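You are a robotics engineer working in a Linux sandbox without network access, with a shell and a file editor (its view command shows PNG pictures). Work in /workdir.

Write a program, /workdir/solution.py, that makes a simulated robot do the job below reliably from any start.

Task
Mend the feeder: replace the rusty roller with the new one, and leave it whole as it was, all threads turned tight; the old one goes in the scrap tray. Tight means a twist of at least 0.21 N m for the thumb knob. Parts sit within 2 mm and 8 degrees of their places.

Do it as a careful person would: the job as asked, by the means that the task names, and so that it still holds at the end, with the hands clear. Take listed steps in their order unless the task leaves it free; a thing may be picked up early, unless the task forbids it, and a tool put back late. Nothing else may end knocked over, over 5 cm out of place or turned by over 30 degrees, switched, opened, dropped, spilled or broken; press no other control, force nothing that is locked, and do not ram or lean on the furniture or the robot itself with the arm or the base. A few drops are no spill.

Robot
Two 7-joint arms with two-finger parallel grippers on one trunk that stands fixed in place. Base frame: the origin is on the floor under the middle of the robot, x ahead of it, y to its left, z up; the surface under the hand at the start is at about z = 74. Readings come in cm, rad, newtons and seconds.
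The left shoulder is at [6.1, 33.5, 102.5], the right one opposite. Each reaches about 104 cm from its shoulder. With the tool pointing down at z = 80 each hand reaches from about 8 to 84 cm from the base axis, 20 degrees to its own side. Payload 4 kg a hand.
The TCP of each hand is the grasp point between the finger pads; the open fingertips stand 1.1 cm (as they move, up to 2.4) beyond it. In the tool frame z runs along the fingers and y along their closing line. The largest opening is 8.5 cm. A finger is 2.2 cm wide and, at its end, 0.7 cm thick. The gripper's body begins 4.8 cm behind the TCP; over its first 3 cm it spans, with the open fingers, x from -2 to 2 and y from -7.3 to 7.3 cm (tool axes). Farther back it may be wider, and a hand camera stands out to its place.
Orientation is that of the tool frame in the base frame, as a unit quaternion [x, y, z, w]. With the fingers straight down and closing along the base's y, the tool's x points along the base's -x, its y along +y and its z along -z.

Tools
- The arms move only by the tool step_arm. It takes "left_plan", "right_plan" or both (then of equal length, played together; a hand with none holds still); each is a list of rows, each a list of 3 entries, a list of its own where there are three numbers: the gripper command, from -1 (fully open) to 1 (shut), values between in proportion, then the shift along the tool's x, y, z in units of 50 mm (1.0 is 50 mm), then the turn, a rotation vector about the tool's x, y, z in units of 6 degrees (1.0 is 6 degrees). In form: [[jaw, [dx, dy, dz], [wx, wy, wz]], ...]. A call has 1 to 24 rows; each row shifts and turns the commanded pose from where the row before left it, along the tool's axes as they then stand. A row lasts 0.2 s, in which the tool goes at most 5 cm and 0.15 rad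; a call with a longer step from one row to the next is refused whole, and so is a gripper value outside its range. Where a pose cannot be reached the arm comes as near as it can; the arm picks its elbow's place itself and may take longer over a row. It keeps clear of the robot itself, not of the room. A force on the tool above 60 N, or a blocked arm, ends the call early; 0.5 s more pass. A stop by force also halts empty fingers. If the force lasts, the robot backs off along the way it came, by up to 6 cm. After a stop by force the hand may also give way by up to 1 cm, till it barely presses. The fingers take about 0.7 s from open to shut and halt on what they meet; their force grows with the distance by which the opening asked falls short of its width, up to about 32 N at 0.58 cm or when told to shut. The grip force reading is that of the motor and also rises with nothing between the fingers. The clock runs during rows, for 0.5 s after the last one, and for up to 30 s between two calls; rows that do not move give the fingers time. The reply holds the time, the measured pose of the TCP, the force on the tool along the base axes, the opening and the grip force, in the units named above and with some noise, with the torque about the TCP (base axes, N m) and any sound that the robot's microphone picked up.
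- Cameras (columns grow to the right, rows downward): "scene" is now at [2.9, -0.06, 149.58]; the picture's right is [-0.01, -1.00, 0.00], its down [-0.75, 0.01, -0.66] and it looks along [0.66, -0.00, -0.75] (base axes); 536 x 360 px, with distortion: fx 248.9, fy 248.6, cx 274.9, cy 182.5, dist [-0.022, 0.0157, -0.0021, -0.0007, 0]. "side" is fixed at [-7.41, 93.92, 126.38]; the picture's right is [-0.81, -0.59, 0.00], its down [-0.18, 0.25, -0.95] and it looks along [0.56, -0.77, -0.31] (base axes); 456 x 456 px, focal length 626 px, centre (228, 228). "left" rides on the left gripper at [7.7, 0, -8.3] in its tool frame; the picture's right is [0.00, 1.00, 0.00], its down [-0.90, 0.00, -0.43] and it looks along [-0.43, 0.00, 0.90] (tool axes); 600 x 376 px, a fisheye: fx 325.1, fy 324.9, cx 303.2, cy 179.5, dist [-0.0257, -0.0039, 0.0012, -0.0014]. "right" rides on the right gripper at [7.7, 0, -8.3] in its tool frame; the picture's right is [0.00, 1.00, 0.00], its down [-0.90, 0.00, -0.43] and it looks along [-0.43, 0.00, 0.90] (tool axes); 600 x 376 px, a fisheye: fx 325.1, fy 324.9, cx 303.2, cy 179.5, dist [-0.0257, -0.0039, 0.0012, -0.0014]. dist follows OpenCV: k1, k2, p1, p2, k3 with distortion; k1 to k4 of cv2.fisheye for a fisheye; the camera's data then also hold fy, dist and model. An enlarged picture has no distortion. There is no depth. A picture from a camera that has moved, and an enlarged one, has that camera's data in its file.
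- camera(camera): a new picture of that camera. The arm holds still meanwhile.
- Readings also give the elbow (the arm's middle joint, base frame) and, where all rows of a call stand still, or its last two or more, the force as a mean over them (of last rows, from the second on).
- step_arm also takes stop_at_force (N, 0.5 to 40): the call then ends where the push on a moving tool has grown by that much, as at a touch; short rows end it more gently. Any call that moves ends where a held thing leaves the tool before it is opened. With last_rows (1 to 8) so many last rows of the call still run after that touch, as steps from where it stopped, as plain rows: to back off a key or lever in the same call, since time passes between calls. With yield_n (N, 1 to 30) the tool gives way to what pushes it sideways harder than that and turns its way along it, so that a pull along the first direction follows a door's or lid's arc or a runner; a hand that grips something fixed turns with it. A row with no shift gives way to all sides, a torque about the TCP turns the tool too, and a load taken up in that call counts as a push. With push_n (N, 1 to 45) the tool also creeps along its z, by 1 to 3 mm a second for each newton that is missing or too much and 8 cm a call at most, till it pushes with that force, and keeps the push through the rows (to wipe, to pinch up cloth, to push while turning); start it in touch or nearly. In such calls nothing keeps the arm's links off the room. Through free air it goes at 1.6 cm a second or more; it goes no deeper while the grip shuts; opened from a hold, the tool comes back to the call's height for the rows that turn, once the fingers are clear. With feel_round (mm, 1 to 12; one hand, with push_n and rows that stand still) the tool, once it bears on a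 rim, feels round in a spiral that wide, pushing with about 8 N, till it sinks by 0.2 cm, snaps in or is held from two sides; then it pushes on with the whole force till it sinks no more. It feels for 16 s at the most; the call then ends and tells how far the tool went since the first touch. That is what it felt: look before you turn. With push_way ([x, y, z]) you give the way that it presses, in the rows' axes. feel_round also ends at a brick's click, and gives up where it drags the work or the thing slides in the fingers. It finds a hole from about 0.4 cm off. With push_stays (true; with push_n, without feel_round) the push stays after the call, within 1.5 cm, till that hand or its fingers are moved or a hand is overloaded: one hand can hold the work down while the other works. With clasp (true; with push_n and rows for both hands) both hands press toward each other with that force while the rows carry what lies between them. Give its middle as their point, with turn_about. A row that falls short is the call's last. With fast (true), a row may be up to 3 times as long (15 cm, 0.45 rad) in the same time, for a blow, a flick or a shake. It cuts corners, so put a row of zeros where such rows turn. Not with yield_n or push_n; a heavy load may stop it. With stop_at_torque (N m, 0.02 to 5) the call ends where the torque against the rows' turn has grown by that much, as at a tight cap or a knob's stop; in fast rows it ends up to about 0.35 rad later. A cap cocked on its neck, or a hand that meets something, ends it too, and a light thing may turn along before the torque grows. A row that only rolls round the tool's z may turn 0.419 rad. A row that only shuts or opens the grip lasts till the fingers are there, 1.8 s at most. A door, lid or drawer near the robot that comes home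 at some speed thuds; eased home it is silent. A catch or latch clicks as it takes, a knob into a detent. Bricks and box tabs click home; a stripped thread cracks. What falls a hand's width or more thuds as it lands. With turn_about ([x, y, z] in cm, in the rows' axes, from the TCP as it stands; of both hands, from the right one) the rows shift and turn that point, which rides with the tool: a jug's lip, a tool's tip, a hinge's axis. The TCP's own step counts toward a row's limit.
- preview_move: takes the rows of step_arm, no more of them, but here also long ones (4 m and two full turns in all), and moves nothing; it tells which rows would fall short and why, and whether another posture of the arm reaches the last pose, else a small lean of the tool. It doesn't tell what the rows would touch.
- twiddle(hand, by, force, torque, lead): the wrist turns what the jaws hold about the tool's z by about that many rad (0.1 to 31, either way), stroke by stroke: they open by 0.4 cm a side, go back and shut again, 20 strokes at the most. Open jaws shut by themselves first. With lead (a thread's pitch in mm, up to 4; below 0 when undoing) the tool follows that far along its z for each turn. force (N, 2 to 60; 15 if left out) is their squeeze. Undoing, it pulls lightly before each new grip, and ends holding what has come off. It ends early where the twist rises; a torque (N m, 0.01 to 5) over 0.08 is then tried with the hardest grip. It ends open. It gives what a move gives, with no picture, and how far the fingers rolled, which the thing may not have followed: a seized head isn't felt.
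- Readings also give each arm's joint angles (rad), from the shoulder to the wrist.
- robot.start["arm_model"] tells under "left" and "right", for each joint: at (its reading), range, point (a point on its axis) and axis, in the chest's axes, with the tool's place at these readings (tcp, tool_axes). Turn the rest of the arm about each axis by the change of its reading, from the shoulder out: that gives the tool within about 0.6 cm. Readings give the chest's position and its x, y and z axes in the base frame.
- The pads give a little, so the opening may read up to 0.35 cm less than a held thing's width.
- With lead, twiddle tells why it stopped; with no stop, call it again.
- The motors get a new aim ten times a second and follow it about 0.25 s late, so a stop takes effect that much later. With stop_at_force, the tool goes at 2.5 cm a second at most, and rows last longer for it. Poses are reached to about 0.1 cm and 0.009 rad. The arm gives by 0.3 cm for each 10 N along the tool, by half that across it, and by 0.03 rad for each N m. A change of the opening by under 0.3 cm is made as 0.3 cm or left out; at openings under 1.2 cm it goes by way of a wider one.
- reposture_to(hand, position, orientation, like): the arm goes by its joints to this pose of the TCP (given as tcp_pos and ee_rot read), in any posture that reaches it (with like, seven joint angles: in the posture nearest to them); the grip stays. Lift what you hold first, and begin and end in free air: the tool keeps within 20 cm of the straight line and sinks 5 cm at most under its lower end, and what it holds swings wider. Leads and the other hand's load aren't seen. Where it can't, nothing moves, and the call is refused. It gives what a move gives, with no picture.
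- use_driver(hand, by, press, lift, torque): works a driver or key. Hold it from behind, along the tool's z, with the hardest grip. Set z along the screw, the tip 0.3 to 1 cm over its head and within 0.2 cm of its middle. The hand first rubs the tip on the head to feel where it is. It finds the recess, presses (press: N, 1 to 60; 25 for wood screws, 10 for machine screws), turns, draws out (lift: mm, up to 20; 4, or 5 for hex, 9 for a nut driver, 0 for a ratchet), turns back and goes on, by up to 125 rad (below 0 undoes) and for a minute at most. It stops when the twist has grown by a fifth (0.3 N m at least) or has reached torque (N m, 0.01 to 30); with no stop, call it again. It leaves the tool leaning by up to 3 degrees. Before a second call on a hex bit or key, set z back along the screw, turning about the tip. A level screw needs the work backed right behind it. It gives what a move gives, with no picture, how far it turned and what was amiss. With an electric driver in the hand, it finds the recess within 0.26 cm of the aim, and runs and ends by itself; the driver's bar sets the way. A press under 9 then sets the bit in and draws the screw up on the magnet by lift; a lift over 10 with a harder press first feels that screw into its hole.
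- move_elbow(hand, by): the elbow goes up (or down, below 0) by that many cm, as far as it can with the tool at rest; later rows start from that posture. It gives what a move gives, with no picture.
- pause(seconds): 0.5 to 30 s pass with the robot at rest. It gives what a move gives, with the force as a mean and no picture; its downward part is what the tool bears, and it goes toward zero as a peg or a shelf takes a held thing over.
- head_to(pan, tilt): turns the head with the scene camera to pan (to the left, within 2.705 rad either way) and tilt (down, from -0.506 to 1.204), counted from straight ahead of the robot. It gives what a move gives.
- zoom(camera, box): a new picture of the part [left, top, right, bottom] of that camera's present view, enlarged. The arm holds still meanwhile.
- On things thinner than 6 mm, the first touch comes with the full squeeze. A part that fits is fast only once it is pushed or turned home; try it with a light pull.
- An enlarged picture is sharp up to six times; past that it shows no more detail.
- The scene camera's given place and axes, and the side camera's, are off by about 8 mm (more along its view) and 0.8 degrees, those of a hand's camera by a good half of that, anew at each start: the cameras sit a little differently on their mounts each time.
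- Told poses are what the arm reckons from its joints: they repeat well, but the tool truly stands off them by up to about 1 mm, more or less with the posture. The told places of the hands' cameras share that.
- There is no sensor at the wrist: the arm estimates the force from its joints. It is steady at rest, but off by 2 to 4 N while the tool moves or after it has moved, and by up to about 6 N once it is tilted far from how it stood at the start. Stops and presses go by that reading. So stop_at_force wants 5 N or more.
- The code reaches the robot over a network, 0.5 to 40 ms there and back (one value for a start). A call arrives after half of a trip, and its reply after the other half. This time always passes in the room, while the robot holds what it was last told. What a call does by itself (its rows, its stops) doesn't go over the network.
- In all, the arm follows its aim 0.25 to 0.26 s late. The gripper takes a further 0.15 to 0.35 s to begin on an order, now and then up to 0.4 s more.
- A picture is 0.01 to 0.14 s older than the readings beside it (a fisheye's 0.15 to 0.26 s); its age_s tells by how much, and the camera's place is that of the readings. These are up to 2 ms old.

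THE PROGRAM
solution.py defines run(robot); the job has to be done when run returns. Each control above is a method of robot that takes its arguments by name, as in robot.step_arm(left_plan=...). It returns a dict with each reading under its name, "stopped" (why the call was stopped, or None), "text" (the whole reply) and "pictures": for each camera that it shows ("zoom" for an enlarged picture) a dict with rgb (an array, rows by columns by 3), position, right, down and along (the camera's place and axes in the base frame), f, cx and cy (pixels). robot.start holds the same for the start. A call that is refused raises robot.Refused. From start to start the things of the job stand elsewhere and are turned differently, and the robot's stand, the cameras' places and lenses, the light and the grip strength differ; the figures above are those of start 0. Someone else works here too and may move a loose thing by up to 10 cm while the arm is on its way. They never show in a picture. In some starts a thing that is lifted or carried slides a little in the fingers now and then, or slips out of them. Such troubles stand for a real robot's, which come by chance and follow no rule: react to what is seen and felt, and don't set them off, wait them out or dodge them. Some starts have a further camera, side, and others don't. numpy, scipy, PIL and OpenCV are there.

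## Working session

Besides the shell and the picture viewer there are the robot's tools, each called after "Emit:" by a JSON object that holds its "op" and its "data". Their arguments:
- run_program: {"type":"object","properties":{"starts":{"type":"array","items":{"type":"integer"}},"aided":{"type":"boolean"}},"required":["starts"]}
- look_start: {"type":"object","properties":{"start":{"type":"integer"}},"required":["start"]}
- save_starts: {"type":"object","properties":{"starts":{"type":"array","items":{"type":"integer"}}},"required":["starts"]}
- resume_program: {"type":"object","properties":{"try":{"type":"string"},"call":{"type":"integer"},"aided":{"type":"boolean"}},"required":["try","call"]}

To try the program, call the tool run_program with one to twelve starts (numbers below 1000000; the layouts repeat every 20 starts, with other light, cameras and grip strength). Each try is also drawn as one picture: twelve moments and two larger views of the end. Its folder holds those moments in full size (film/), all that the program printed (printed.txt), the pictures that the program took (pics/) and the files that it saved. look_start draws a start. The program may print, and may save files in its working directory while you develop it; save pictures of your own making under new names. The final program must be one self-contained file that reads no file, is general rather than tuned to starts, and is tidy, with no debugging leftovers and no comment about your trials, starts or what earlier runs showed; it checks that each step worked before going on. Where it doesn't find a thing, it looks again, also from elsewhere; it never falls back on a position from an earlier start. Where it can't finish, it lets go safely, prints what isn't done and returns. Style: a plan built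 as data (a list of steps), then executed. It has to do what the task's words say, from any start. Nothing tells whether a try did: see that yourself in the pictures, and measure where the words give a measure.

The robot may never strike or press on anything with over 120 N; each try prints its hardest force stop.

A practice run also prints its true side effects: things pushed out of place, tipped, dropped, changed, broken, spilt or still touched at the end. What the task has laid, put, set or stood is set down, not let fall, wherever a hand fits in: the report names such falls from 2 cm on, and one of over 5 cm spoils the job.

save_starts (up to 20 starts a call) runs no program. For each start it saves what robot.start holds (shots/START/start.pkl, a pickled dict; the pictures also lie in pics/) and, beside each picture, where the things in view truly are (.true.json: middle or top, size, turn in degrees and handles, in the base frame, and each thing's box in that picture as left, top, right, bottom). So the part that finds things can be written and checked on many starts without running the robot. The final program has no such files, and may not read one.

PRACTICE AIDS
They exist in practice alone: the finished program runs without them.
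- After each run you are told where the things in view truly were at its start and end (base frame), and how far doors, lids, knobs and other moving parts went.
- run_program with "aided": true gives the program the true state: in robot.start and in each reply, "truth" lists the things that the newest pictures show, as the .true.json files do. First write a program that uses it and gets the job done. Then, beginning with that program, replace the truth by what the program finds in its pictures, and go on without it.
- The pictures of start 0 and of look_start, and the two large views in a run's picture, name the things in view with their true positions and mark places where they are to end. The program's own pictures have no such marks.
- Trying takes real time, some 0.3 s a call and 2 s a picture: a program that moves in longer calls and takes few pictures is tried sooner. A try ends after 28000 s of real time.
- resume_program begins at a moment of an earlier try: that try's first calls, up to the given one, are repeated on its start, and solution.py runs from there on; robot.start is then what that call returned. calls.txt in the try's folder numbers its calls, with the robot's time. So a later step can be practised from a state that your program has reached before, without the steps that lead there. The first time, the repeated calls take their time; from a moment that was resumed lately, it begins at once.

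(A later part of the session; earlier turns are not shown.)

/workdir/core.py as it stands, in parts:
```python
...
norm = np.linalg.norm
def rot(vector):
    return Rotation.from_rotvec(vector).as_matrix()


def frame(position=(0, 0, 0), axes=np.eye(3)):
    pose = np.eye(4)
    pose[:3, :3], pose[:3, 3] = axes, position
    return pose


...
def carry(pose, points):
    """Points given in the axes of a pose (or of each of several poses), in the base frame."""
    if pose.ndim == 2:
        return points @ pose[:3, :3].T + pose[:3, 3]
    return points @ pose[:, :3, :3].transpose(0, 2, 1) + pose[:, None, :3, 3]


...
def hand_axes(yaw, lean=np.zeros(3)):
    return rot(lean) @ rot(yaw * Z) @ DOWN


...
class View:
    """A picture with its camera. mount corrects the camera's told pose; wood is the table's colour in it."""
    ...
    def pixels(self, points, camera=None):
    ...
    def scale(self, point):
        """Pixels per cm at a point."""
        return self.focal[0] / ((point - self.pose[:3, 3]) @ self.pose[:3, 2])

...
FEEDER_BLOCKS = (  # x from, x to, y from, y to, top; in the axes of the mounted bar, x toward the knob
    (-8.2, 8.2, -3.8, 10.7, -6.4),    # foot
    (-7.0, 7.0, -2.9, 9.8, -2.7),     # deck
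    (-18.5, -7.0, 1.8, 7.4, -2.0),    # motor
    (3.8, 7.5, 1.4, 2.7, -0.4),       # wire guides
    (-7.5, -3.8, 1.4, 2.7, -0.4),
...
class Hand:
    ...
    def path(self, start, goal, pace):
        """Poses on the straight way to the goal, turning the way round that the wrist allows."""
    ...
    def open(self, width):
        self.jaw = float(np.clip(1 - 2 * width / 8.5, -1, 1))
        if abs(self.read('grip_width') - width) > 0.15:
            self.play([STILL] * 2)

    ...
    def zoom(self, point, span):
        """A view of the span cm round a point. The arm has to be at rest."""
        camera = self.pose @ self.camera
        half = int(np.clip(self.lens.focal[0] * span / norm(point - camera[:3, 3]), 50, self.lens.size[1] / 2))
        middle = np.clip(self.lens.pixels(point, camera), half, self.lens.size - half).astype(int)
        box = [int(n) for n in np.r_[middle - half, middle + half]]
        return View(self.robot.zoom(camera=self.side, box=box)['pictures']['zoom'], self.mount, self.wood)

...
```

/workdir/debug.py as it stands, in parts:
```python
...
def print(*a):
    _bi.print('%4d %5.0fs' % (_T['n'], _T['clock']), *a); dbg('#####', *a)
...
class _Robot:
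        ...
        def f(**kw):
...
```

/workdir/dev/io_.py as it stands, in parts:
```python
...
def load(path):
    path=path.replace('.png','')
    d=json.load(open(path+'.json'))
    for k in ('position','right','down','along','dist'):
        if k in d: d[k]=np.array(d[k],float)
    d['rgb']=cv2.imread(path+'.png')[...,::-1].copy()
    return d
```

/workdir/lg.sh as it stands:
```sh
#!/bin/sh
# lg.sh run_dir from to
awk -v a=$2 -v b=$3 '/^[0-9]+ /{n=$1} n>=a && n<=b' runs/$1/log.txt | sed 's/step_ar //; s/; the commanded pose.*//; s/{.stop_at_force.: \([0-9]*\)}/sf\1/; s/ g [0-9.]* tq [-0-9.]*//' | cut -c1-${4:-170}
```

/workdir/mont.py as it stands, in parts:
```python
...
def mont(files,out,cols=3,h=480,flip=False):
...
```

```bash
cd /workdir && echo 30; ./lg.sh 018_start30 101 108;  echo 32; ./lg.sh 018_start32 92 104; echo 33; ./lg.sh 018_start33 88 104; echo 39; ./lg.sh 018_start39 123 145
```

```text
30
101 381s r 6  [ 66.89 -14.77  78.79] yaw -89.8 [0.1 0.1] F [-0.5, -0.4, -5.8] w 3.97 j7 1.1 el -27  
102 382s r 6  [ 66.93 -14.69  80.94] yaw -89.8 [0.1 0.1] F [-0.6, -1.3, -4.5] w 3.97 j7 1.1 el -28  
103 zoom right
     fit grey 1 q 0.73 [ 66.91 -14.71  79.  ] yaw 14.7 tilt 0.3 0.0s
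     grip [-0.02 -0.02  1.94] axis [-0.3 -0.1] yaw 75.5
     ERR new roller [ 0.01 -0.01 -0.1 ] yaw -0.3 true [66.9, -14.7, 79.1] -165.0 tilt 0
104 385s r 13  [60.7  -6.52 87.95] yaw -99.1 [-0.5 -0.1] F [-0.7, -0.4, -1.0] w 0.0 j7 0.8 el -23 stopped in row 7 (right hand): the held thing left the tool
#####   the new roller has slipped out of the fingers
105 386s r 2  [60.71 -6.54 87.95] yaw -99.1 [-0.5 -0.1] F [-0.7, -0.3, -1.4] w 1.07 j7 0.8 el -23  
106 388s r 6  [60.69 -6.51 91.44] yaw -99.1 [-0.3 -0.3] F [-0.2, -0.1, -4.0] w 1.07 j7 0.8 el -23  
107 392s r 17  [ 40.83 -35.46  97.07] yaw -90.3 [0.1 0.1] F [1.0, 0.3, -2.0] w 1.07 j7 1.6 el -36  
108 zoom scene
     spots new roller [array([ 64. , -12.5,  74.7]), array([64.5, 13.8, 74.7]), array([67.5,  4.2, 74.7]), array([62.5,  4. , 80.3]), array([61.8, -6. , 80.3]), array([53
32
92 362s r 11  [ 48.98 -25.51  84.51] yaw -66.1 [-0.1  0.1] F [0.8, 0.5, -1.3] w 3.48 j7 1.5 el -37  
93 zoom right
     fit grey 6 q 0.74 [ 47.97 -22.64  74.49] yaw 62.2 tilt 0.1 0.1s
     ERR new roller [-0.13 -0.04 -0.21] yaw 0.2 true [48.1, -22.6, 74.7] -118.0 tilt 0
94 365s r 8  [ 47.95 -22.61  80.88] yaw -42.8 [0.1 0.1] F [0.2, 1.5, -0.9] w 3.48 j7 1.7 el -36  
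95 366s r 2  [ 47.96 -22.62  80.88] yaw -42.8 [0.1 0.1] F [0.3, 1.5, -0.8] w 5.08 j7 1.7 el -36  
96 zoom right
     fit grey 3 q 0.79 [ 48.   -22.61  74.47] yaw 62.7 tilt 0.1 0.1s
     ERR new roller [-0.1  -0.01 -0.23] yaw 0.7 true [48.1, -22.6, 74.7] -118.0 tilt 0
97 367s r 3  [ 47.94 -22.68  78.57] yaw -42.3 [0.2 0.2] F [0.7, -1.8, 2.3] w 5.08 j7 1.7 el -36  
98 369s r 7 sf8 [ 48.01 -22.65  76.37] yaw -42.2 [0.2 0.2] F [-0.3, -0.8, -0.9] w 5.08 j7 1.7 el -35  
99 371s r 2  [ 48.01 -22.65  76.38] yaw -42.3 [0.2 0.2] F [-0.2, -0.9, -0.9] w 0.0 j7 1.7 el -35  
#####   the fingers have missed the new roller
100 372s r 2  [ 48.01 -22.65  76.38] yaw -42.3 [0.2 0.2] F [-0.2, -0.8, -0.8] w 1.08 j7 1.7 el -35  
101 374s r 6  [ 48.01 -22.61  79.88] yaw -42.3 [0.1 0.1] F [0.8, -0.1, -0.2] w 1.08 j7 1.7 el -36  
102 377s r 13  [ 40.71 -35.38  96.79] yaw -89.6 [ 0.  -0.2] F [-0.2, 0.0, -0.9] w 1.08 j7 1.5 el -37  
103 zoom scene
     spots new roller [array([ 49.2, -16.8,  74.5]), array([59.5, 13.8, 74.5]), array([50.5, 40.8, 74.5]), array([56.5, -6.2, 80.1]), array([49. ,  5.2, 80.1]), array([61
104 380s r 13  [ 50.88 -19.32  84.55] yaw -59.5 [-0.1  0.1] F [0.5, 0.4, -1.3] w 1.08 j7 1.5 el -34  
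33
88 zoom left
     fit rust 3 q 0.78 [58.32 19.84 75.14] yaw -120.1 tilt 0.6 0.1s
     ERR rusty roller [ 0.02 -0.16  0.04] yaw -0.1 true [58.3, 20.0, 75.1] -120.0 tilt 0
##### put the new roller on the shaft
89 369s l 15  [40.92 35.46 97.17] yaw 90.0 [ 0.2 -0.1] F [2.5, -1.9, -0.2] w 5.17 j7 1.6 el 36  
90 zoom scene
     spots new roller [array([ 43.5, -20.2,  74.8]), array([ 72.5, -48.5,  74.8]), array([ 22. , -48.8,  74.8])]
91 372s r 12  [ 44.97 -22.8   84.69] yaw -60.7 [-0.1  0.1] F [-2.0, -3.0, -1.1] w 3.47 j7 1.5 el -35  
92 zoom right
     fit grey 6 q 0.74 [ 43.18 -20.54  74.66] yaw 16.3 tilt 0.1 0.1s
     ERR new roller [-0.12 -0.14 -0.04] yaw -0.7 true [43.3, -20.4, 74.7] -73.0 tilt 0
#####   the new roller cannot be gripped as it lies
93 375s r 12  [ 40.77 -35.53  97.14] yaw -89.8 [-0.2 -0. ] F [-0.3, -3.8, 0.3] w 3.47 j7 1.5 el -37  
94 zoom scene
     spots new roller [array([ 43.5, -20.2,  74.8]), array([ 72.5, -48.5,  74.8]), array([ 22. , -48.8,  74.8]), array([62.5, -1. , 80.4]), array([ 61.5, -10.5,  80.4]), 
95 378s r 12  [ 44.94 -22.72  84.76] yaw -60.7 [0.2 0. ] F [-0.3, -1.4, -0.9] w 3.47 j7 1.5 el -35  
96 zoom right
     fit grey 6 q 0.74 [ 43.19 -20.52  74.66] yaw 17.1 tilt 0.1 0.1s
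     ERR new roller [-0.11 -0.12 -0.04] yaw 0.1 true [43.3, -20.4, 74.7] -73.0 tilt 0
97 381s r 9  [ 43.24 -20.53  81.08] yaw -88.1 [-0.   0.2] F [-1.2, -1.8, -1.2] w 3.47 j7 1.0 el -31  
98 382s r 2  [ 43.24 -20.53  81.08] yaw -88.1 [-0.   0.2] F [-1.2, -1.8, -1.3] w 5.17 j7 1.0 el -31  
99 zoom right
     fit grey 3 q 0.77 [ 43.19 -20.58  74.63] yaw 17.0 tilt 0.1 0.1s
     ERR new roller [-0.11 -0.18 -0.07] yaw 0.0 true [43.3, -20.4, 74.7] -73.0 tilt 0
100 383s r 3  [ 43.17 -20.52  78.73] yaw -88.1 [-0.1 -0.2] F [-2.0, -0.1, 1.1] w 5.17 j7 1.0 el -30  
101 385s r 7 sf8 [ 43.18 -20.64  76.46] yaw -88.1 [-0.1 -0.2] F [-2.8, -0.9, 1.8] w 5.17 j7 1.0 el -30  
102 387s r 2  [ 43.16 -20.69  76.5 ] yaw -87.9 [0.3 0. ] F [0.5, -1.2, -0.7] w 3.94 j7 1.0 el -30  
103 389s r 6  [ 43.23 -20.63  78.77] yaw -87.9 [0.3 0. ] F [-0.6, -1.9, -1.9] w 3.94 j7 1.0 el -31  
104 390s r 6  [ 43.17 -20.67  80.93] yaw -87.9 [0.3 0.2] F [-1.1, -0.6, -1.9] w 3.94 j7 1.0 el -31  
39
123 421s r 6  [45.11  8.96 78.83] yaw -30.0 [0.5 0.1] F [0.3, 0.1, -2.9] w 2.41 j7 1.5 el -16  
124 423s r 6  [45.11  8.98 81.14] yaw -30.0 [0.5 0.1] F [-0.5, 0.3, -3.3] w 2.41 j7 1.5 el -16  
125 zoom right
     fit yellow 1 q 0.88 [45.1   9.04 78.88] yaw -29.9 tilt 0.2 0.0s
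     grip [0.02 0.03 2.26] axis [0.2 0.4] yaw 179.9
     ERR bar [ 0.1  -0.06 -0.02] yaw 0.1 true [45.0, 9.1, 78.9] -30.0 tilt 0
126 424s r 14  [47.18  7.71 84.67] yaw -37.7 [ 0.3 -0.2] F [0.4, -0.1, -1.2] w 0.0 j7 1.4 el -17 stopped in row 4 (right hand): the held thing left the tool
#####   the bar has slipped out of the fingers
127 426s r 2  [47.21  7.69 84.67] yaw -37.7 [ 0.3 -0.2] F [0.4, 0.0, -1.1] w 1.07 j7 1.4 el -17  
128 430s r 21  [ 40.69 -35.47  96.94] yaw -90.0 [-0.1 -0.2] F [-0.4, 1.2, 1.4] w 1.07 j7 1.6 el -36  
129 zoom scene
     spots bar [array([45.2,  9. , 74.4])]
130 434s l 15  [46.15  9.84 90.17] yaw 48.1 [-0.2  0.2] F [-1.6, -0.1, -0.7] w 5.16 j7 1.6 el 28  
131 zoom left
     fit yellow 36 q 0.97 [44.81  9.11 74.38] yaw 160.2 tilt 0.0 0.2s
     ERR bar [ 0.01  0.01 -0.02] yaw -0.8 true [44.8, 9.1, 74.4] -19.0 tilt 0
132 438s l 15  [40.61 35.4  97.08] yaw 90.2 [ 0.1 -0.2] F [0.4, -0.5, -1.3] w 5.16 j7 1.6 el 35  
133 443s r 21  [44.74  9.21 81.13] yaw -19.8 [0.4 0.4] F [0.8, 0.3, 1.1] w 1.07 j7 1.6 el -17  
134 444s r 2  [44.74  9.21 81.13] yaw -19.8 [0.4 0.4] F [0.7, 0.3, 1.0] w 3.48 j7 1.6 el -17  
135 zoom right
     fit yellow 3 q 0.95 [44.9   9.05 74.36] yaw -19.2 tilt 0.1 0.1s
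     ERR bar [ 0.1  -0.05 -0.04] yaw -0.2 true [44.8, 9.1, 74.4] -19.0 tilt 0
136 445s r 3  [44.87  9.05 78.74] yaw -19.2 [-0.1 -0.1] F [-0.3, 0.0, 1.4] w 3.48 j7 1.6 el -16  
137 447s r 7 sf8 [44.94  8.99 76.61] yaw -19.2 [-0.1 -0.1] F [-1.2, -0.2, 0.9] w 3.48 j7 1.6 el -15  
138 449s r 2  [44.93  9.   76.61] yaw -19.2 [-0.  -0.1] F [-1.9, 0.1, 0.9] w 2.41 j7 1.6 el -15  
139 450s r 6  [44.92  9.   78.91] yaw -19.2 [-0.  -0.1] F [-2.1, -0.9, -2.4] w 2.41 j7 1.6 el -16  
140 452s r 6  [45.    9.   81.24] yaw -19.2 [-0.1  0.4] F [-0.2, -0.6, 0.2] w 0.0 j7 1.6 el -16 stopped in row 5 (right hand): the held thing left the tool
#####   the bar has slipped out of the fingers
141 453s r 2  [45.    9.   81.24] yaw -19.2 [-0.1  0.4] F [-0.1, -0.4, 0.2] w 1.07 j7 1.6 el -16  
142 458s r 21  [ 40.73 -35.44  96.96] yaw -90.1 [-0.1 -0.1] F [-0.5, 0.7, 0.5] w 1.07 j7 1.5 el -37  
143 zoom scene
     spots bar [array([45.2,  9.5, 74.4])]
144 463s r 21  [46.14  8.86 90.28] yaw -32.6 [ 0.1 -0. ] F [-0.5, 0.2, 0.6] w 1.07 j7 1.5 el -18  
145 zoom right
     fit yellow 36 q 0.95 [44.84  9.36 74.33] yaw 167.3 tilt 0.1 0.2s
     ERR bar [ 0.04 -0.04 -0.07] yaw 0.3 true [44.8, 9.4, 74.4] -13.0 tilt 0
```

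```bash
cd /workdir && grep "^68 \|^70 " runs/018_start29/log.txt | cut -c100-900; grep "^66 " runs/018_start34/log.txt | cut -c100-900; grep -h "move_el" runs/018_start29/log.txt | cut -c1-420; python3 - <<'EOF'
import pickle,numpy as np
st=pickle.load(open('/workdir/shots/0/start.pkl','rb'))
for s in ('right','left'):
    m=st['arm_model'][s]
    print(s); 
    for k,v in m.items(): print(' ',k,np.round(v,3).tolist())
EOF
grep -n "def \|^class " dev/*.py | grep -i "fk\|ik\|kin" | head
```

```text
q -0.09 j7 0.4 el -35  ['right hand out of reach, approached as far as the arm can: row 5 (row 5: joint 1 at its end (1 is at the shoulder); short by 1.1 cm and 0.052 rad)']
q -0.04 j7 0.5 el -35  ['right hand out of reach, approached as far as the arm can: row 2 (row 2: joint 1 at its end (1 is at the shoulder); short by 2.6 cm and 0.105 rad)']
tq 0.02 j7 0.7 el -35  ['right hand out of reach, approached as far as the arm can: row 7 (row 7: joint 1 at its end (1 is at the shoulder); short by 1.6 cm and 0.052 rad)']
1 2s move_el r 0 {'by': 15} [ 43.53 -32.59 108.06] yaw 0.0 [ 0.  -0.1] F [-0.4, 1.0, -1.2] w 8.53 g 0.0 tq -0.08 j7 2.9 el -39  ['right hand out of reach, approached as far as the arm can: row 1']
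2 3s move_el r 0 {'by': 15} [ 43.52 -32.6  108.06] yaw 0.0 [ 0.  -0.1] F [-0.4, 1.1, -1.2] w 8.53 g 0.0 tq -0.07 j7 2.9 el -39  ['right hand out of reach, approached as far as the arm can: row 1']
4 8s move_el r 0 {'by': 15} [ 41.42 -34.76  97.  ] yaw -90.2 [0.1 0.2] F [-0.6, -0.6, -0.5] w 8.53 g 0.2 tq 0.29 j7 1.5 el -38  ['right hand out of reach, approached as far as the arm can: row 1']
7 13s move_el r 0 {'by': 15} [ 41.42 -34.76  97.  ] yaw -90.2 [0.1 0.2] F [-0.8, 0.0, -0.1] w 8.53 g 0.1 tq 0.24 j7 1.5 el -38  ['right hand out of reach, approached as far as the arm can: row 1']
22 42s move_el r 0 {'by': 15} [ 41.46 -34.75  96.94] yaw -90.2 [0.3 0.2] F [-1.1, -0.8, -0.9] w 0.0 g 32.9 tq 0.03 j7 1.4 el -41  ['right hand out of reach, approached as far as the arm can: row 1']
33 62s move_el r 0 {'by': 15} [ 41.45 -34.75  96.94] yaw -90.1 [0.4 0.2] F [-0.5, 1.1, -1.1] w 0.0 g 33.7 tq 0.06 j7 1.5 el -38  ['right hand out of reach, approached as far as the arm can: row 1']
49 294s move_el r 0 {'by': 15} [ 51.32 -15.72  90.07] yaw 50.2 [-0.4 -0.3] F [-0.8, -0.4, -0.1] w 3.0 g 40.2 tq 0.08 j7 3.1 el -40  
67 321s move_el r 0 {'by': 15} [ 51.21 -10.97  88.04] yaw -89.8 [ 0.5 -0.3] F [0.1, 1.1, -1.6] w 2.4 g 40.9 tq -0.06 j7 0.7 el -34  ['right hand out of reach, approached as far as the arm can: row 1']
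right
  at [-0.488, 0.543, -1.195, 1.381, 0.505, 1.545, 2.477]
  range [[-3.054, 3.054], [-2.199, 2.199], [-3.054, 3.054], [0.035, 2.531], [-3.054, 3.054], [-2.042, 2.042], [-3.054, 3.054]]
  point [[6.0, -33.0, -12.84], [5.75, -33.47, 0.0], [15.05, -39.14, 18.01], [24.32, -43.8, 36.32], [40.39, -30.51, 36.11], [48.72, -23.97, 35.84], [48.75, -23.99, 19.09]]
  axis [[0.0, 0.0, 1.0], [0.469, 0.883, 0.0], [-0.456, 0.243, -0.856], [-0.531, 0.698, 0.481], [-0.787, -0.616, 0.025], [-0.616, 0.787, -0.003], [-0.002, 0.002, 1.0]]Traceback (most recent call last):
  File "<stdin>", line 6, in <module>
    return _wrapfunc(a, 'round', decimals=decimals, out=out)
    return _wrapit(obj, method, *args, **kwds)
    result = getattr(arr, method)(*args, **kwds)
numpy._core._exceptions._UFuncOutputCastingError: Cannot cast ufunc 'multiply' output from dtype('float64') to dtype('bool') with casting rule 'same_kind'
```

```bash
cd /workdir && python3 - <<'EOF'
import pickle,numpy as np
np.set_printoptions(precision=2,suppress=True,linewidth=200)
for i in range(20):
    st=pickle.load(open(f'/workdir/shots/{i}/start.pkl','rb'))
    print(i, np.array(st['right_joint angles']), np.array(st['right_tcp_pos']).round(), 'el', np.array(st['right_elbow']).round(), '|', np.array(st['left_joint angles']), np.array(st['left_tcp_pos']).round(), st['chest position'])
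print(st['arm_model']['right'].keys(), {k:v for k,v in st['arm_model']['right'].items() if k in ('tcp','tool_axes')}, [ (k,v) for k,v in st['arm_model']['right'].items() if k not in ('at','range','point','axis','tcp','tool_axes')])
EOF
cat runs/018_start29/calls.txt | head -3; ls runs/018_start29
```

```text
0 [-0.49  0.54 -1.2   1.38  0.5   1.54  2.48] [ 49. -24. 107.] el [ 24. -44. 139.] | [ 0.15  0.26 -0.39  1.33  0.1   1.57  2.61] [ 43.  16. 112.] [0.0, 0.0, 102.48]
1 [-0.51  0.29 -1.13  1.49  0.27  1.52  2.53] [ 41. -21. 111.] el [ 16. -39. 143.] | [ 0.09  0.38 -0.61  1.45  0.22  1.38  2.43] [ 44.  12. 105.] [-0.01, -0.01, 102.48]
2 [-0.9   0.65 -1.6   1.62  0.65  1.55  2.42] [ 44. -32. 105.] el [ 21. -53. 136.] | [ 0.36  0.38 -0.33  1.16  0.12  1.62  2.48] [ 45.   8. 112.] [0.01, -0.0, 102.47]
3 [ 0.61  0.4   1.17  1.58 -0.37  1.41 -2.55] [ 47. -41. 105.] el [ 20. -24. 141.] | [ 0.71  0.34 -0.08  1.53  0.03  1.27  2.35] [ 38.   2. 102.] [0.02, -0.0, 102.49]
4 [-0.31  0.27 -0.87  1.57  0.21  1.4   2.56] [ 42. -19. 107.] el [ 16. -37. 143.] | [ 0.1   0.25 -0.43  1.38  0.1   1.54  2.62] [ 43.  16. 112.] [-0.0, 0.0, 102.47]
5 [-0.91  0.47 -1.47  1.44  0.47  1.64  2.63] [ 44. -32. 112.] el [ 16. -48. 140.] | [ 0.41  0.33 -0.45  1.53  0.14  1.31  2.27] [ 37.   4. 104.] [0.0, -0.0, 102.46]
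6 [-0.08  0.55 -0.73  1.35  0.36  1.38  2.5 ] [ 52. -16. 102.] el [ 28. -35. 139.] | [-0.4   0.39 -0.85  1.46  0.3   1.42  2.69] [ 48.  26. 106.] [0.01, -0.01, 102.46]
7 [-0.88  0.65 -1.59  1.61  0.65  1.55  2.42] [ 44. -32. 105.] el [ 21. -53. 137.] | [ 0.08  0.5  -0.47  1.33  0.23  1.36  2.6 ] [ 52.  16. 102.] [-0.02, -0.0, 102.48]
8 [-0.56  0.58 -1.24  1.51  0.55  1.45  2.45] [ 48. -25. 104.] el [ 24. -46. 138.] | [ 0.09  0.4  -0.63  1.45  0.24  1.37  2.41] [ 45.  11. 104.] [-0.0, 0.01, 102.48]
9 [-0.61  0.58 -1.29  1.5   0.55  1.48  2.45] [ 48. -26. 105.] el [ 24. -47. 138.] | [-0.03  0.51 -0.64  1.3   0.3   1.43  2.55] [ 52.  17. 104.] [-0.0, -0.01, 102.48]
10 [-0.39  0.5  -0.96  1.47  0.41  1.39  2.55] [ 49. -23. 103.] el [ 24. -41. 140.] | [-0.03  0.48 -0.58  1.35  0.26  1.39  2.6 ] [ 51.  18. 103.] [-0.01, 0.01, 102.5]
11 [-0.38  0.32 -1.03  1.47  0.27  1.5   2.49] [ 42. -19. 110.] el [ 17. -38. 143.] | [ 0.12  0.31 -0.5   1.33  0.15  1.53  2.53] [ 44.  13. 110.] [-0.01, 0.01, 102.47]
12 [-0.35  0.32 -1.03  1.43  0.27  1.54  2.48] [ 42. -18. 111.] el [ 18. -38. 143.] | [ 0.05  0.23 -0.42  1.53  0.09  1.41  2.66] [ 42.  18. 108.] [-0.0, -0.02, 102.49]
13 [-0.66  0.57 -1.29  1.57  0.55  1.42  2.47] [ 47. -27. 103.] el [ 23. -47. 138.] | [ 0.14  0.29 -0.41  1.51  0.12  1.36  2.57] [ 44.  15. 105.] [0.01, -0.0, 102.5]
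14 [ 0.42  0.34  0.89  1.6  -0.27  1.32 -2.63] [ 46. -42. 103.] el [ 20. -28. 142.] | [ 0.4   0.63 -0.28  0.77  0.16  1.76  2.55] [ 54.   6. 112.] [0.0, -0.01, 102.5]
15 [ 2.11 -0.46  1.33  1.61  0.45  1.64  2.37] [ 38. -26. 112.] el [ 16. -48. 140.] | [ 0.06  0.31 -0.55  1.47  0.16  1.41  2.53] [ 44.  15. 107.] [0.01, 0.0, 102.46]
16 [-0.47  0.52 -1.11  1.42  0.46  1.48  2.51] [ 49. -24. 106.] el [ 24. -43. 139.] | [ 0.18  0.35 -0.49  1.35  0.16  1.48  2.48] [ 45.  11. 108.] [-0.0, 0.0, 102.49]
17 [-0.17  0.31 -0.79  1.51  0.22  1.41  2.51] [ 43. -17. 107.] el [ 18. -36. 143.] | [-0.54  0.59 -1.27  1.47  0.57  1.49  2.42] [ 48.  25. 104.] [0.0, 0.02, 102.47]
18 [ 0.01  0.28 -0.59  1.36  0.15  1.55  2.56] [ 43. -16. 111.] el [ 17. -34. 143.] | [ 0.03  0.14 -0.33  1.52  0.04  1.49  2.77] [ 41.  22. 111.] [-0.02, 0.01, 102.49]
19 [-0.45  0.55 -1.09  1.5   0.49  1.38  2.48] [ 49. -24. 102.] el [ 25. -43. 139.] | [-0.46  0.4  -1.26  1.41  0.38  1.59  2.38] [ 42.  19. 112.] [-0.01, -0.0, 102.48]
dict_keys(['at', 'range', 'point', 'axis', 'slides', 'tcp', 'tool_axes']) {'tcp': [48.93, -23.64, -0.3], 'tool_axes': [[-1.0, -0.0005, -0.0011], [-0.0005, 1.0, 0.0], [0.0011, 0.0, -1.0]]} [('slides', [False, False, False, False, False, False, False])]
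1 2.2 s move_elbow
2 3.0 s move_elbow
3 6.9 s step_arm
calls.txt
film
film.png
fit_009_7.jpg
fit_011_7.jpg
fit_013_7.jpg
fit_015_7.jpg
fit_024_7.jpg
fit_026_7.jpg
fit_028_7.jpg
fit_030_7.jpg
fit_036_1.jpg
fit_048_1.jpg
fit_051_1.jpg
fit_057_1.jpg
fit_060_3.jpg
fit_066_1.jpg
fits.pkl
log.txt
pics
printed.txt
solution.py
```

```bash
cd /workdir && cat dev/io_.py; ls runs/018_start28/pics | grep png | head -60 | tr '\n' ' '; cat > dev/boxes.py <<'EOF'
import sys; sys.path[:0]=['/workdir','/workdir/dev']
from core import *
from io_ import *
import json, mont
def draw(f, mounted, mount, blocks, scale=1):
    p = load(f); v = View(p, np.array(mount)); im = cv2.resize(np.clip(p['rgb'][..., ::-1]*1.3,0,255).astype(np.uint8), None, fx=scale, fy=scale, interpolation=cv2.INTER_CUBIC)
    for b in blocks:
        x0,x1,y0,y1,top = b[:5]; bot = b[5] if len(b)>5 else -7.3
        c = np.array([(x,y,z) for z in (top,bot) for x,y in ((x0,y0),(x1,y0),(x1,y1),(x0,y1))])
        for i,j in [(0,1),(1,2),(2,3),(3,0)]:
            pts = (v.pixels(carry(mounted, np.linspace(c[i],c[j],20)))+0.5)*scale-0.5
            cv2.polylines(im,[np.round(pts*16).astype(np.int32)],False,(0,255,0),1,cv2.LINE_AA,4)
    return im
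EOF
grep "feeder \[" runs/018_start28/log.txt; grep -n "camera" runs/018_start28/log.txt | head
```

```text
import json, cv2, numpy as np
def load(path):
    path=path.replace('.png','')
    d=json.load(open(path+'.json'))
    for k in ('position','right','down','along','dist'):
        if k in d: d[k]=np.array(d[k],float)
    d['rgb']=cv2.imread(path+'.png')[...,::-1].copy()
    return d
000_left.png 000_right.png 000_scene.png 000_side.png 006_zoom.png 008_zoom.png 011_zoom.png 013_zoom.png 016_zoom.png 027_zoom.png 030_zoom.png 032_zoom.png 035_zoom.png 038_zoom.png 042_zoom.png 053_zoom.png 055_zoom.png 062_zoom.png 065_zoom.png 071_zoom.png 073_zoom.png 080_zoom.png 082_zoom.png 084_zoom.png 087_zoom.png 090_zoom.png 100_zoom.png 102_zoom.png 106_zoom.png 108_zoom.png 112_zoom.png 114_left.png 116_zoom.png 118_zoom.png 121_zoom.png 125_left.png 127_left.png 129_zoom.png 131_left.png 133_left.png 136_zoom.png 138_left.png 140_left.png 142_zoom.png 144_zoom.png 149_zoom.png 151_zoom.png 154_zoom.png 156_left.png 158_zoom.png 160_zoom.png 164_zoom.png 167_left.png 169_left.png 171_left.png 173_left.png 175_zoom.png 178_left.png 180_left.png 182_zoom.png      feeder [ 66.41 -11.06  81.26] yaw -90.5 tilt 0.0 mount [0. 0. 0. 0. 0. 0.]
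     feeder [ 66.41 -11.06  81.29] yaw -90.5 tilt 0.0 mount [-0.528  0.049 -0.505  0.005  0.003  0.002]
148:95 camera left
162:105 camera left
165:107 camera left
171:111 camera left
174:113 camera left
180:117 camera left
183:119 camera left
205:134 camera left
219:144 camera left
222:146 camera left
```

```bash
cd /workdir && grep "feeder \[" runs/013_start4/log.txt; grep -n "#####" runs/013_start4/log.txt | head -8; ./lg.sh 013_start4 99 103 | cut -c1-120; cat > exp/geo.py <<'EOF'

import pickle
def run(robot):
    st = dict(robot.start); 
    s0 = pickle.load(open('/workdir/shots/4/start.pkl', 'rb')) if False else None
    r = robot.step_arm(right_plan=[[-1, [0,0,0],[0,0,0]]]*3)
    def pose(r): return frame(r['right_tcp_pos'], Rotation.from_quat(r['right_ee_rot']).as_matrix())
    cam = frame((7.7, 0, -8.3), np.column_stack([[0,1,0],[-0.9,0,-0.43],[-0.43,0,0.9]]))
    for target, yaw, lean, dist in [((55,-6,78), -90, (0,0,0), 26), ((56,5,78), -90, (0,0,0), 24), ((55,-4,78), 0, (0,0,0), 26), ((55,0,78), -170, (0,0,0), 26), ((54,4,77), -170, (0,-0.6,0), 26), ((55,-6,78), -170, (0,-0.6,0), 24), ((55,-6,78), -90, (0.7,0,0), 24)]:
        a = hand_axes(np.radians(yaw), np.array(lean, float))
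        sight = cam[:3, 3] + dist * (np.cos(0.26) * Z - np.sin(0.26) * X)
        goal = frame(np.array(target) - a @ sight, a)
        try:
            r = robot.reposture_to(hand='right', position=list(goal[:3,3]), orientation=list(Rotation.from_matrix(a).as_quat()), like=[0.4,0.5,0,1.5,0,1.1,float(np.pi+np.radians(yaw)-0.4)])
        except robot.Refused as e:
            print(e); continue
        print(r['clock'], r['right_tcp_pos'], goal[:3,3].round(2), r['right_joint angles'], r['right_elbow'], r['stopped'])
        robot.step_arm(right_plan=[[-1, [0,0,0],[0,0,0]]]*3)
        robot.zoom(camera='right', box=[130, 0, 480, 290])
EOF
cat core.py exp/geo.py > solution.py
```

```text
     feeder [51.22 -5.98 81.21] yaw -90.1 tilt 0.0 mount [0. 0. 0. 0. 0. 0.]
     feeder [51.22 -5.98 81.3 ] yaw -90.1 tilt 0.0 mount [ 0.13  -0.275 -0.255  0.    -0.001  0.001]
1:##### find the feeder
41:##### unscrew the knob
63:##### put the knob aside
77:##### put the bar aside
110:##### see how the shaft is turned
114:##### put the rusty roller in the scrap tray
157:##### put the new roller on the shaft
199:##### put the bar back
99 zoom left
     fit rust 3 q 0.75 [53.28 19.92 75.02] yaw -45.0 tilt 0.4 0.1s
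     ERR rusty roller [ 0.08 -0.08 -0.08] yaw 0.0 true [53.2, 20.0, 75.1] -135.0 tilt 0
##### put the new roller on the shaft
100 368s l 14  [41.12 35.55 96.94] yaw 89.8 [-0.2 -0.3] F [1.0, -1.3, -1.3] w 5.07 j7 1.6 el 35  
101 zoom scene
     spots new roller [array([ 58.2, -20.2,  74.7]), array([ 71. , -47.5,  74.7]), array([50.5, 34. , 74.7])]
102 372s r 14  [ 59.47 -22.85  84.77] yaw -65.7 [-0.2  0.1] F [0.1, 0.2, 1.3] w 3.47 j7 1.5 el -35  
103 zoom right
     fit grey 6 q 0.75 [ 58.55 -20.74  74.58] yaw 60.2 tilt 0.0 0.1s
     ERR new roller [-0.05 -0.04 -0.12] yaw 0.2 true [58.6, -20.7, 74.7] 150.0 tilt 0
```

Emit:
{"op": "resume_program", "data": {"try": "013_start4", "call": 100}}

```text
start 4: the program ran to its end; ended at 411 s after 22 calls; force stops 0; side effects: none; picture: runs/019_start4/film.png
truly, at the start (base frame, cm): new roller middle [58.6, -20.7, 74.7], turned 150.0 degrees; keeper bar middle [51.3, -6.0, 81.3], turned -90.0 degrees; thumb knob middle [51.3, -10.8, 82.5], turned -90.0 degrees; rusty roller middle [51.3, -6.0, 80.1], turned -90.0 degrees; scrap tray top [53.1, 20.0, 74.4], turned -90.0 degrees; scrap tray middle [53.1, 20.0, 75.4], turned -90.0 degrees; drilled pipe middle [48.6, 42.5, 77.4], turned -90.0 degrees; clamp strap middle [59.0, 35.0, 74.5], turned -90.0 degrees
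truly, at the end (base frame, cm): new roller middle [58.6, -20.7, 74.7], turned 150.0 degrees; keeper bar middle [36.6, 13.3, 74.4], turned -30.0 degrees; thumb knob middle [39.4, -1.1, 74.8], turned -48.0 degrees; rusty roller middle [53.2, 20.0, 75.1], turned -135.0 degrees; scrap tray top [53.1, 20.0, 74.4], turned -90.0 degrees; drilled pipe middle [48.6, 42.5, 77.4], turned -90.0 degrees; leaflet middle [78.9, -6.6, 87.3], turned -77.0 degrees; clamp strap middle [59.0, 35.0, 74.5], turned -90.0 degrees; clamp strap middle [59.0, 40.5, 74.5], turned -90.0 degrees; scrap tray middle [53.1, 20.0, 75.4], turned -90.0 degrees; vee block middle [59.1, 46.5, 75.7], turned -90.0 degrees; vee block middle [59.1, 52.5, 75.7], turned -90.0 degrees
373.5 [55.04, -6.95, 94.85] [55.   -7.02 94.83] [0.607, 0.661, 0.229, 1.239, -0.147, 1.26, 1.192] [27.58, -18.59, 135.6] None
376.3 [56.03, 3.51, 92.78] [56.    3.47 92.89] [0.782, 0.852, 0.379, 0.96, -0.29, 1.379, 1.101] [28.99, -10.99, 129.99] None
382.0 [56.04, -4.03, 94.84] [56.02 -4.   94.83] [0.344, 0.747, -0.372, 1.121, 0.255, 1.318, 2.454] [33.0, -24.0, 133.49] None
391.8 [54.02, -0.18, 94.81] [54.   -0.18 94.83] [0.735, 0.731, 0.284, 1.117, -0.192, 1.323, -0.298] [27.29, -14.52, 133.71] None
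396.6 [43.65, 3.75, 90.33] [43.67  3.82 90.32] [1.421, 0.546, 0.504, 1.902, 0.562, 0.483, -1.316] [9.9, -11.18, 138.32] None
399.1 [45.34, -6.32, 89.48] [45.35 -6.27 89.44] [1.37, 0.463, 0.653, 2.152, 0.698, 0.241, -1.306] [10.49, -14.39, 140.01] None
410.2 [54.99, -16.75, 88.39] [ 55.   -16.76  88.41] [-0.375, 0.766, -0.485, 1.655, -0.497, 0.855, 1.925] [32.71, -44.19, 133.0] None
```

```bash
cd /workdir && cat >> dev/boxes.py <<'EOF'
if __name__ == '__main__':
    import glob
    fs = sorted(glob.glob('/workdir/runs/019_start4/pics/*zoom.png'))[-7:]
    mounted = frame((51.22,-5.98,81.3), rot(np.radians(-90.1)*Z))
    mont.mont([draw(f, mounted, [0.13,-0.275,-0.255,0,-0.001,0.001], FEEDER_BLOCKS) for f in fs[:6]], '/workdir/v/a.png', 3, 600)
EOF
python3 dev/boxes.py
```

```text
(no output)
```

View /workdir/v/a.png

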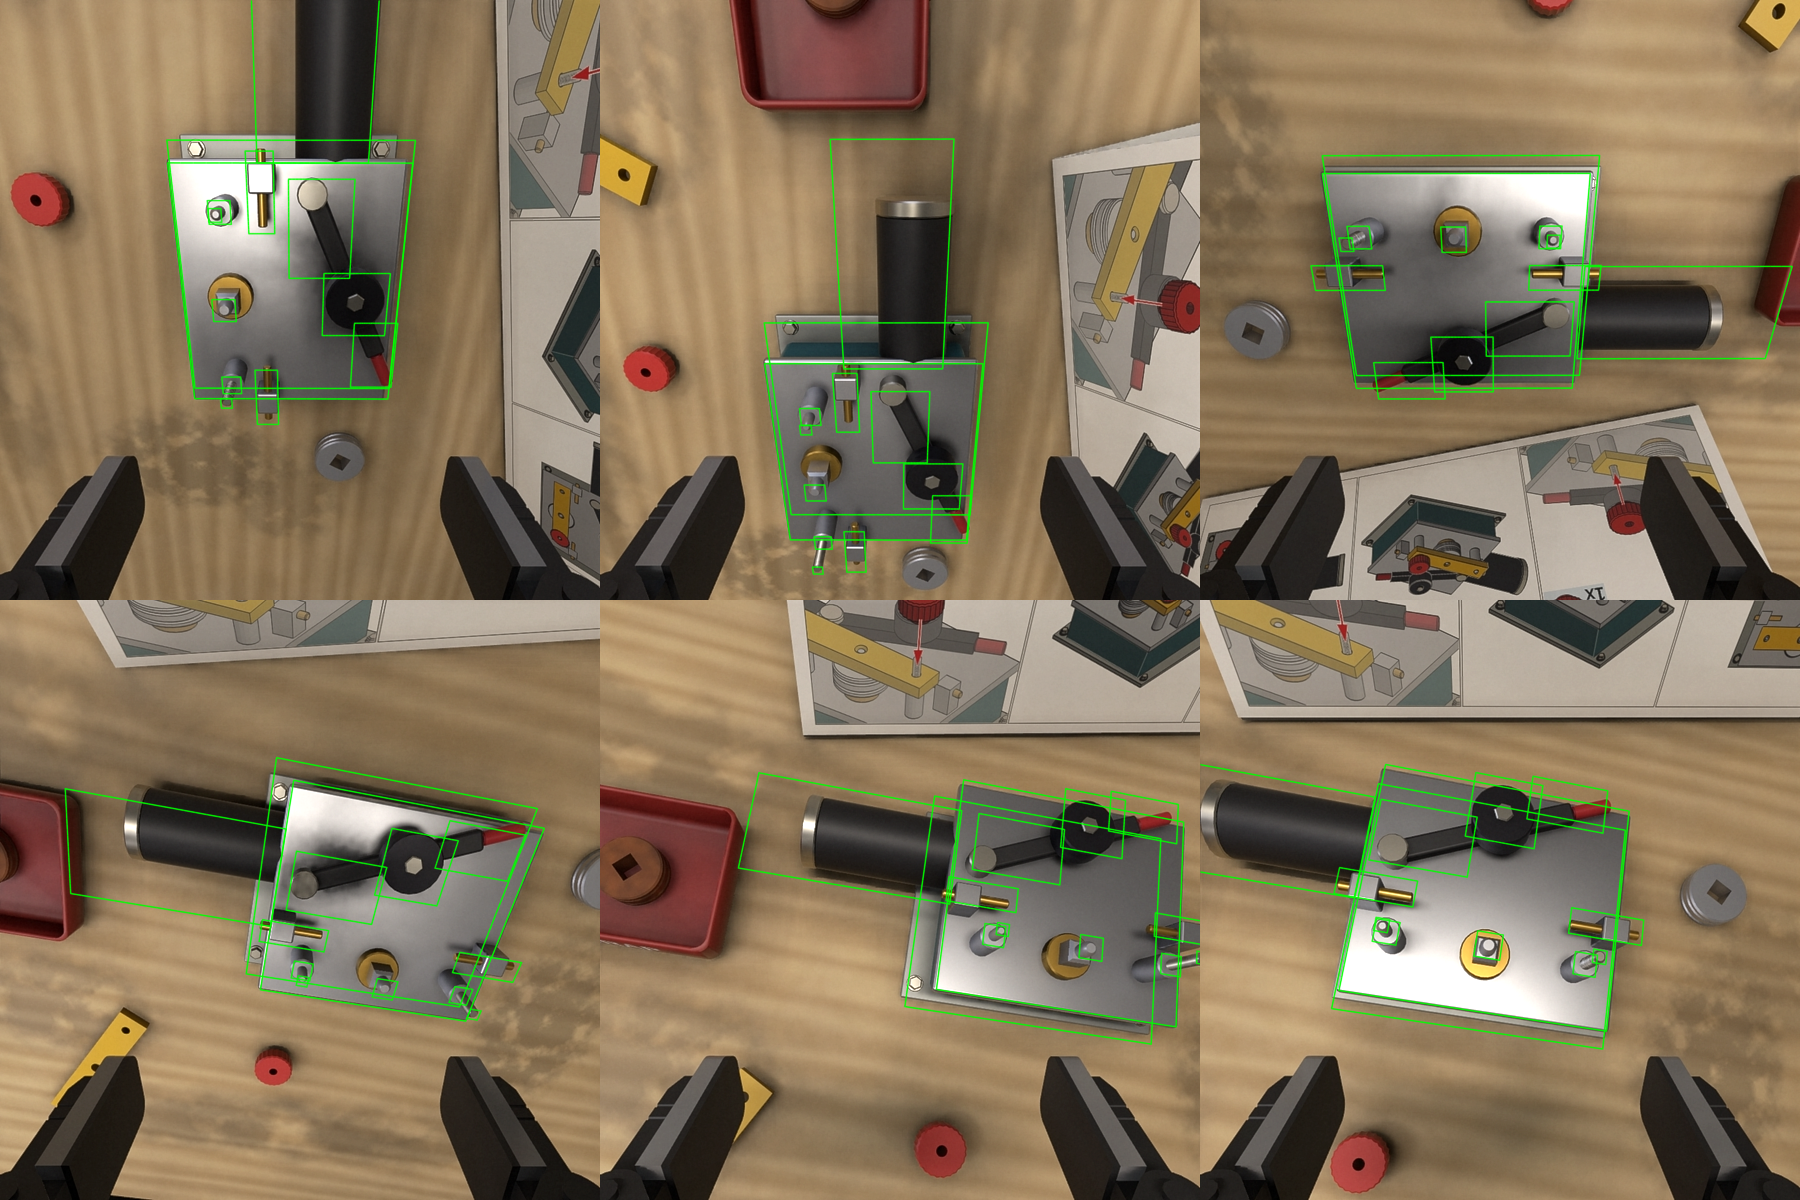

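```bash
cd /workdir && cat > dev/tri.py <<'EOF'
import sys; sys.path[:0]=['/workdir','/workdir/dev']
from core import *
from io_ import *
import glob
fs = sorted(glob.glob('/workdir/runs/019_start4/pics/*zoom.png'))[-7:]
mounted = frame((51.22,-5.98,81.3), rot(np.radians(-90.1)*Z))
V = [View(load(f), np.array([0.13,-0.275,-0.255,0,-0.001,0.001])) for f in fs]
def tri(name, obs):
    def e(p):
        return np.concatenate([V[i].pixels(carry(mounted, p[None]))[0]*600/V[i].size[1] - (np.array(uv) - [600*(i%3), 600*(i//3)]) for i,uv in obs])
    r = least_squares(e, np.array([0,0,-5.0])); print(name, r.x.round(2), r.fun.round(1))
tri('foot fl', [(0,(180,136)),(1,(777,317)),(4,(902,997)),(3,(247,958))])
tri('foot bl', [(0,(397,137)),(1,(971,315)),(3,(272,775))])
tri('deck fl', [(0,(170,160)),(1,(766,361)),(4,(937,991)),(5,(1337,992))])
tri('deck bl', [(0,(405,161)),(1,(975,364)),(4,(960,784)),(5,(1382,768))])
tri('motor end', [(1,(914,206)),(3,(131,822)),(2,(1712,318)),(4,(810,832)),(5,(1210,816))])
tri('idler bolt', [(0,(355,302)),(1,(932,482)),(2,(1465,362)),(3,(414,865)),(4,(1089,825)),(5,(1503,811))])
tri('pivot', [(0,(312,195)),(1,(892,390)),(2,(1556,316)),(3,(304,886)),(4,(983,860)),(5,(1392,850))])
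tri('lever tip', [(0,(384,384)),(2,(1379,386)),(3,(523,829)),(4,(1170,819)),(5,(1609,808))])
tri('collar', [(0,(229,296)),(2,(1457,229)),(5,(1485,952))])
tri('shaft top', [(0,(223,309)),(1,(816,490)),(2,(1455,238)),(3,(383,985)),(4,(1090,947)),(5,(1488,944))])
for i,(a,b) in ((1,((877,207),(951,207))),(3,((135,787),(127,858))),(2,((1715,286),(1708,349)))):
    print(norm(np.subtract(a,b))*V[i].size[1]/600/V[i].scale(carry(mounted,np.array([[-16.5,6.3,-5]]))[0]))
print('collar d', 50*V[5].size[1]/600/V[5].scale(carry(mounted,np.array([[0,0,-2.]]))[0]), 'idler d', 58*V[0].size[1]/600/V[0].scale(carry(mounted,np.array([[0,7,-0.5]]))[0]))
EOF
python3 dev/tri.py
```

```text
foot fl [-8.35 -3.14 -7.31] [ 1.1  1.5  0.1 -1.3 -0.1 -0.4 -1.   1.9]
foot bl [-8.38  9.73 -7.19] [-1.1  0.1  0.1  0.8 -0.7 -1.1]
deck fl [-7.04 -2.91 -2.96] [-2.   1.5 -1.1 -0.3 -2.7 -1.5  1.8 -1.4]
deck bl [-7.09  9.35 -2.49] [-0.1 -0.3  0.5 -0.7  1.7 -0.2 -0.6  0.6]
motor end [-15.71   5.63  -3.91] [-1.8 -4.6  1.1  6.1 -1.   2.3 -2.9 -4.8  5.7 -0.9]
idler bolt [-0.25  6.96 -0.34] [ 0.1  0.3  0.5  0.1 -1.2  1.3 -1.4  0.3 -0.  -0.2 -0.3  1. ]
pivot [-5.53  4.58 -1.85] [-0.4 -0.7  0.6  2.5 -0.6 -1.  -0.8 -1.  -1.4 -0.2  0.4  0.1]
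lever tip [ 5.63  9.47 -2.22] [ 1.5 -0.5 -4.5  0.9 -0.9  1.8 -2.1 -0.2 -0.9 -0.8]
collar [-0.02 -0.04 -2.05] [ 0.3  1.1  0.5  2.6 -1.   2.8]
shaft top [-0.03  0.03  0.13] [ 1.7 -0.3 -0.2  0.3 -0.9  1.4  0.6  2.  -1.5  0.4 -0.6  1. ]
3.9569853165578657
4.22406864790214
4.200327092851428
collar d 2.561935880247115 idler d 3.139778841505462
```

```bash
cd /workdir && for r in runs/017_* runs/018_*; do echo $(basename $r) $(grep "feeder \[" $r/log.txt | sed 's/.*\[\(.*\)\] yaw.*/\1/' | awk '{print $3}') $(grep -A1 "stop_at_force': 5" $r/log.txt | head -1 | sed 's/.*F \[\([^]]*\)\].*/F \1/') $(grep "ERR new roller" $r/log.txt | head -2 | tail -1 | sed 's/ yaw.*//') $(grep -m1 -B1 "stop_at_force': 5" $r/log.txt | head -1 | sed 's/.*F \[\([^]]*\)\].*/F0 \1/'); done; grep -B4 -A2 -m1 "stop_at_force': 5" runs/018_start32/log.txt | cut -c1-200; python3 - <<'EOF'
import cv2,numpy as np,glob,json
fs=[f for f in sorted(glob.glob('/workdir/runs/018_start30/pics/*zoom.png')) if abs(json.load(open(f[:-3]+'json'))['position'][2]-149)<3]
print(fs)
ims=[cv2.GaussianBlur(cv2.imread(f).astype(np.float32),(0,0),0.9) for f in fs]
print(ims[0].shape)
a,b=ims[-2],ims[-1]
d=np.log(b+10)-np.log(a+10); print(np.median(d,(0,1)))
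d=np.linalg.norm(d-np.median(d,(0,1)),axis=2)
cv2.imwrite('/workdir/v/a.png',np.hstack([b*1.3,np.dstack([d*600]*3)]).clip(0,255).astype(np.uint8))
EOF
```

```text
017_start20 81.49 81.3 F -0.5, -0.7, 4.3 ERR new roller [-0.03 0.04 -0.13] F0 1.4, -0.7, 0.4
017_start21 81.73 81.35 F -0.6, 0.1, 1.5 F0 -0.5, -0.3, 1.5
017_start22 81.58 81.3 F 1.0, 0.0, 2.8 ERR new roller [-0.05 0.05 -0.07] F0 0.6, -0.3, 0.4
017_start23 80.69 81.36 F -0.7, -0.3, 0.6 ERR new roller [ 0.02 0.08 -0.05] F0 -0.7, -0.4, 1.3
017_start25 81.28 81.28 F -0.2, -1.9, 3.7 ERR new roller [-0.09 0.07 -0.11] F0 1.1, -1.1, 0.9
017_start26 80.79 81.31 F -0.3, 0.1, 1.9 ERR new roller [-0.17 -0.02 -0.14] F0 1.1, 0.7, 0.7
018_start27 81.66 81.26 F 1.0, 0.3, 0.3 ERR new roller [ 0.06 -0.15 -0.13] F0 1.0, -0.2, 1.4
018_start28 81.26 81.29 F -1.2, 0.1, 0.0 F0 -0.4, -0.3, 0.2
018_start29 81.22 81.3 F -0.3, -0.5, -1.4 F0 -0.1, -0.1, -0.2
018_start30 81.93 81.27 F -0.2, 0.1, -1.7 ERR new roller [-0.06 -0.03 -0.12] F0 1.5, 0.6, -1.6
018_start31 80.89 81.31 F 0.5, 0.3, 1.9 ERR new roller [ 0.27 -0.1 -0.12] F0 0.4, -1.3, 1.1
018_start32 80.9 81.14 F -0.4, -1.4, -2.6 ERR new roller [-0.1 -0.01 -0.23] F0 1.0, -1.0, -1.9
018_start33 80.93 81.38 F 0.7, -1.6, 1.4 ERR new roller [-0.11 -0.12 -0.04] F0 -1.2, -1.4, -0.1
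018_start34 81.6 81.27 F -2.1, -0.3, 4.2 F0 -1.5, -0.6, 0.1
018_start35 81.1 81.34 F -1.5, -1.0, 0.0 ERR new roller [ 0.26 -0.07 -0.08] F0 0.4, 2.2, -1.4
018_start36 81.69 81.26 F -0.2, 1.9, 1.5 ERR new roller [-0.01 0.05 -0.13] F0 0.6, -1.1, 1.3
018_start38 81.29 81.31 F 0.1, -1.3, 1.2 ERR new roller [-0.1 -0.03 -0.13] F0 0.5, 0.8, 0.7
018_start39 81.44 81.29 F -0.4, -0.2, 2.9 ERR new roller [-0.07 0.03 -0.11] F0 -0.3, 0.0, 1.1
     feeder [51.13 -1.   80.9 ] yaw -90.1 tilt 0.0 mount [0. 0. 0. 0. 0. 0.]
13 25s step_ar r 8  [51.08 -5.82 89.37] yaw -91.1 [0.1 0.1] F [1.3, -1.8, -0.8] w 8.52 g 0.0 tq 0.06 j7 0.9 el -22  
14 27s step_ar r 2  [51.08 -5.82 89.38] yaw -91.5 [0.1 0.1] F [1.1, -2.2, -0.7] w 0.0 g 30.0 tq 0.03 j7 0.9 el -22  
15 28s step_ar r 3  [51.12 -5.81 86.78] yaw -91.3 [0.1 0.1] F [1.0, -1.0, -1.9] w 0.0 g 30.4 tq 0.05 j7 0.9 el -22  
16 33s step_ar r 24 {'stop_at_force': 5} [51.11 -5.78 85.53] yaw -91.0 [0.1 0.1] F [-0.4, -1.4, -2.6] w 0.0 g 29.4 tq 0.02 j7 0.9 el -21 stopped in row 21 (right hand): the force on the tool changed b
17 34s step_ar r 4  [51.13 -5.83 89.36] yaw -91.3 [-0.2 -0.1] F [1.3, -1.2, 1.3] w 0.0 g 30.5 tq 0.02 j7 0.9 el -22  
     feeder [51.13 -1.01 81.14] yaw -90.1 tilt 0.0 mount [-0.17  -0.364 -0.56   0.011  0.007  0.002]
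['/workdir/runs/018_start30/pics/004_zoom.png', '/workdir/runs/018_start30/pics/036_zoom.png', '/workdir/runs/018_start30/pics/086_zoom.png', '/workdir/runs/018_start30/pics/109_zoom.png', '/workdir/runs/018_start30/pics/126_zoom.png']
(357, 536, 3)
[0.00018597 0.00016809 0.00016975]
```

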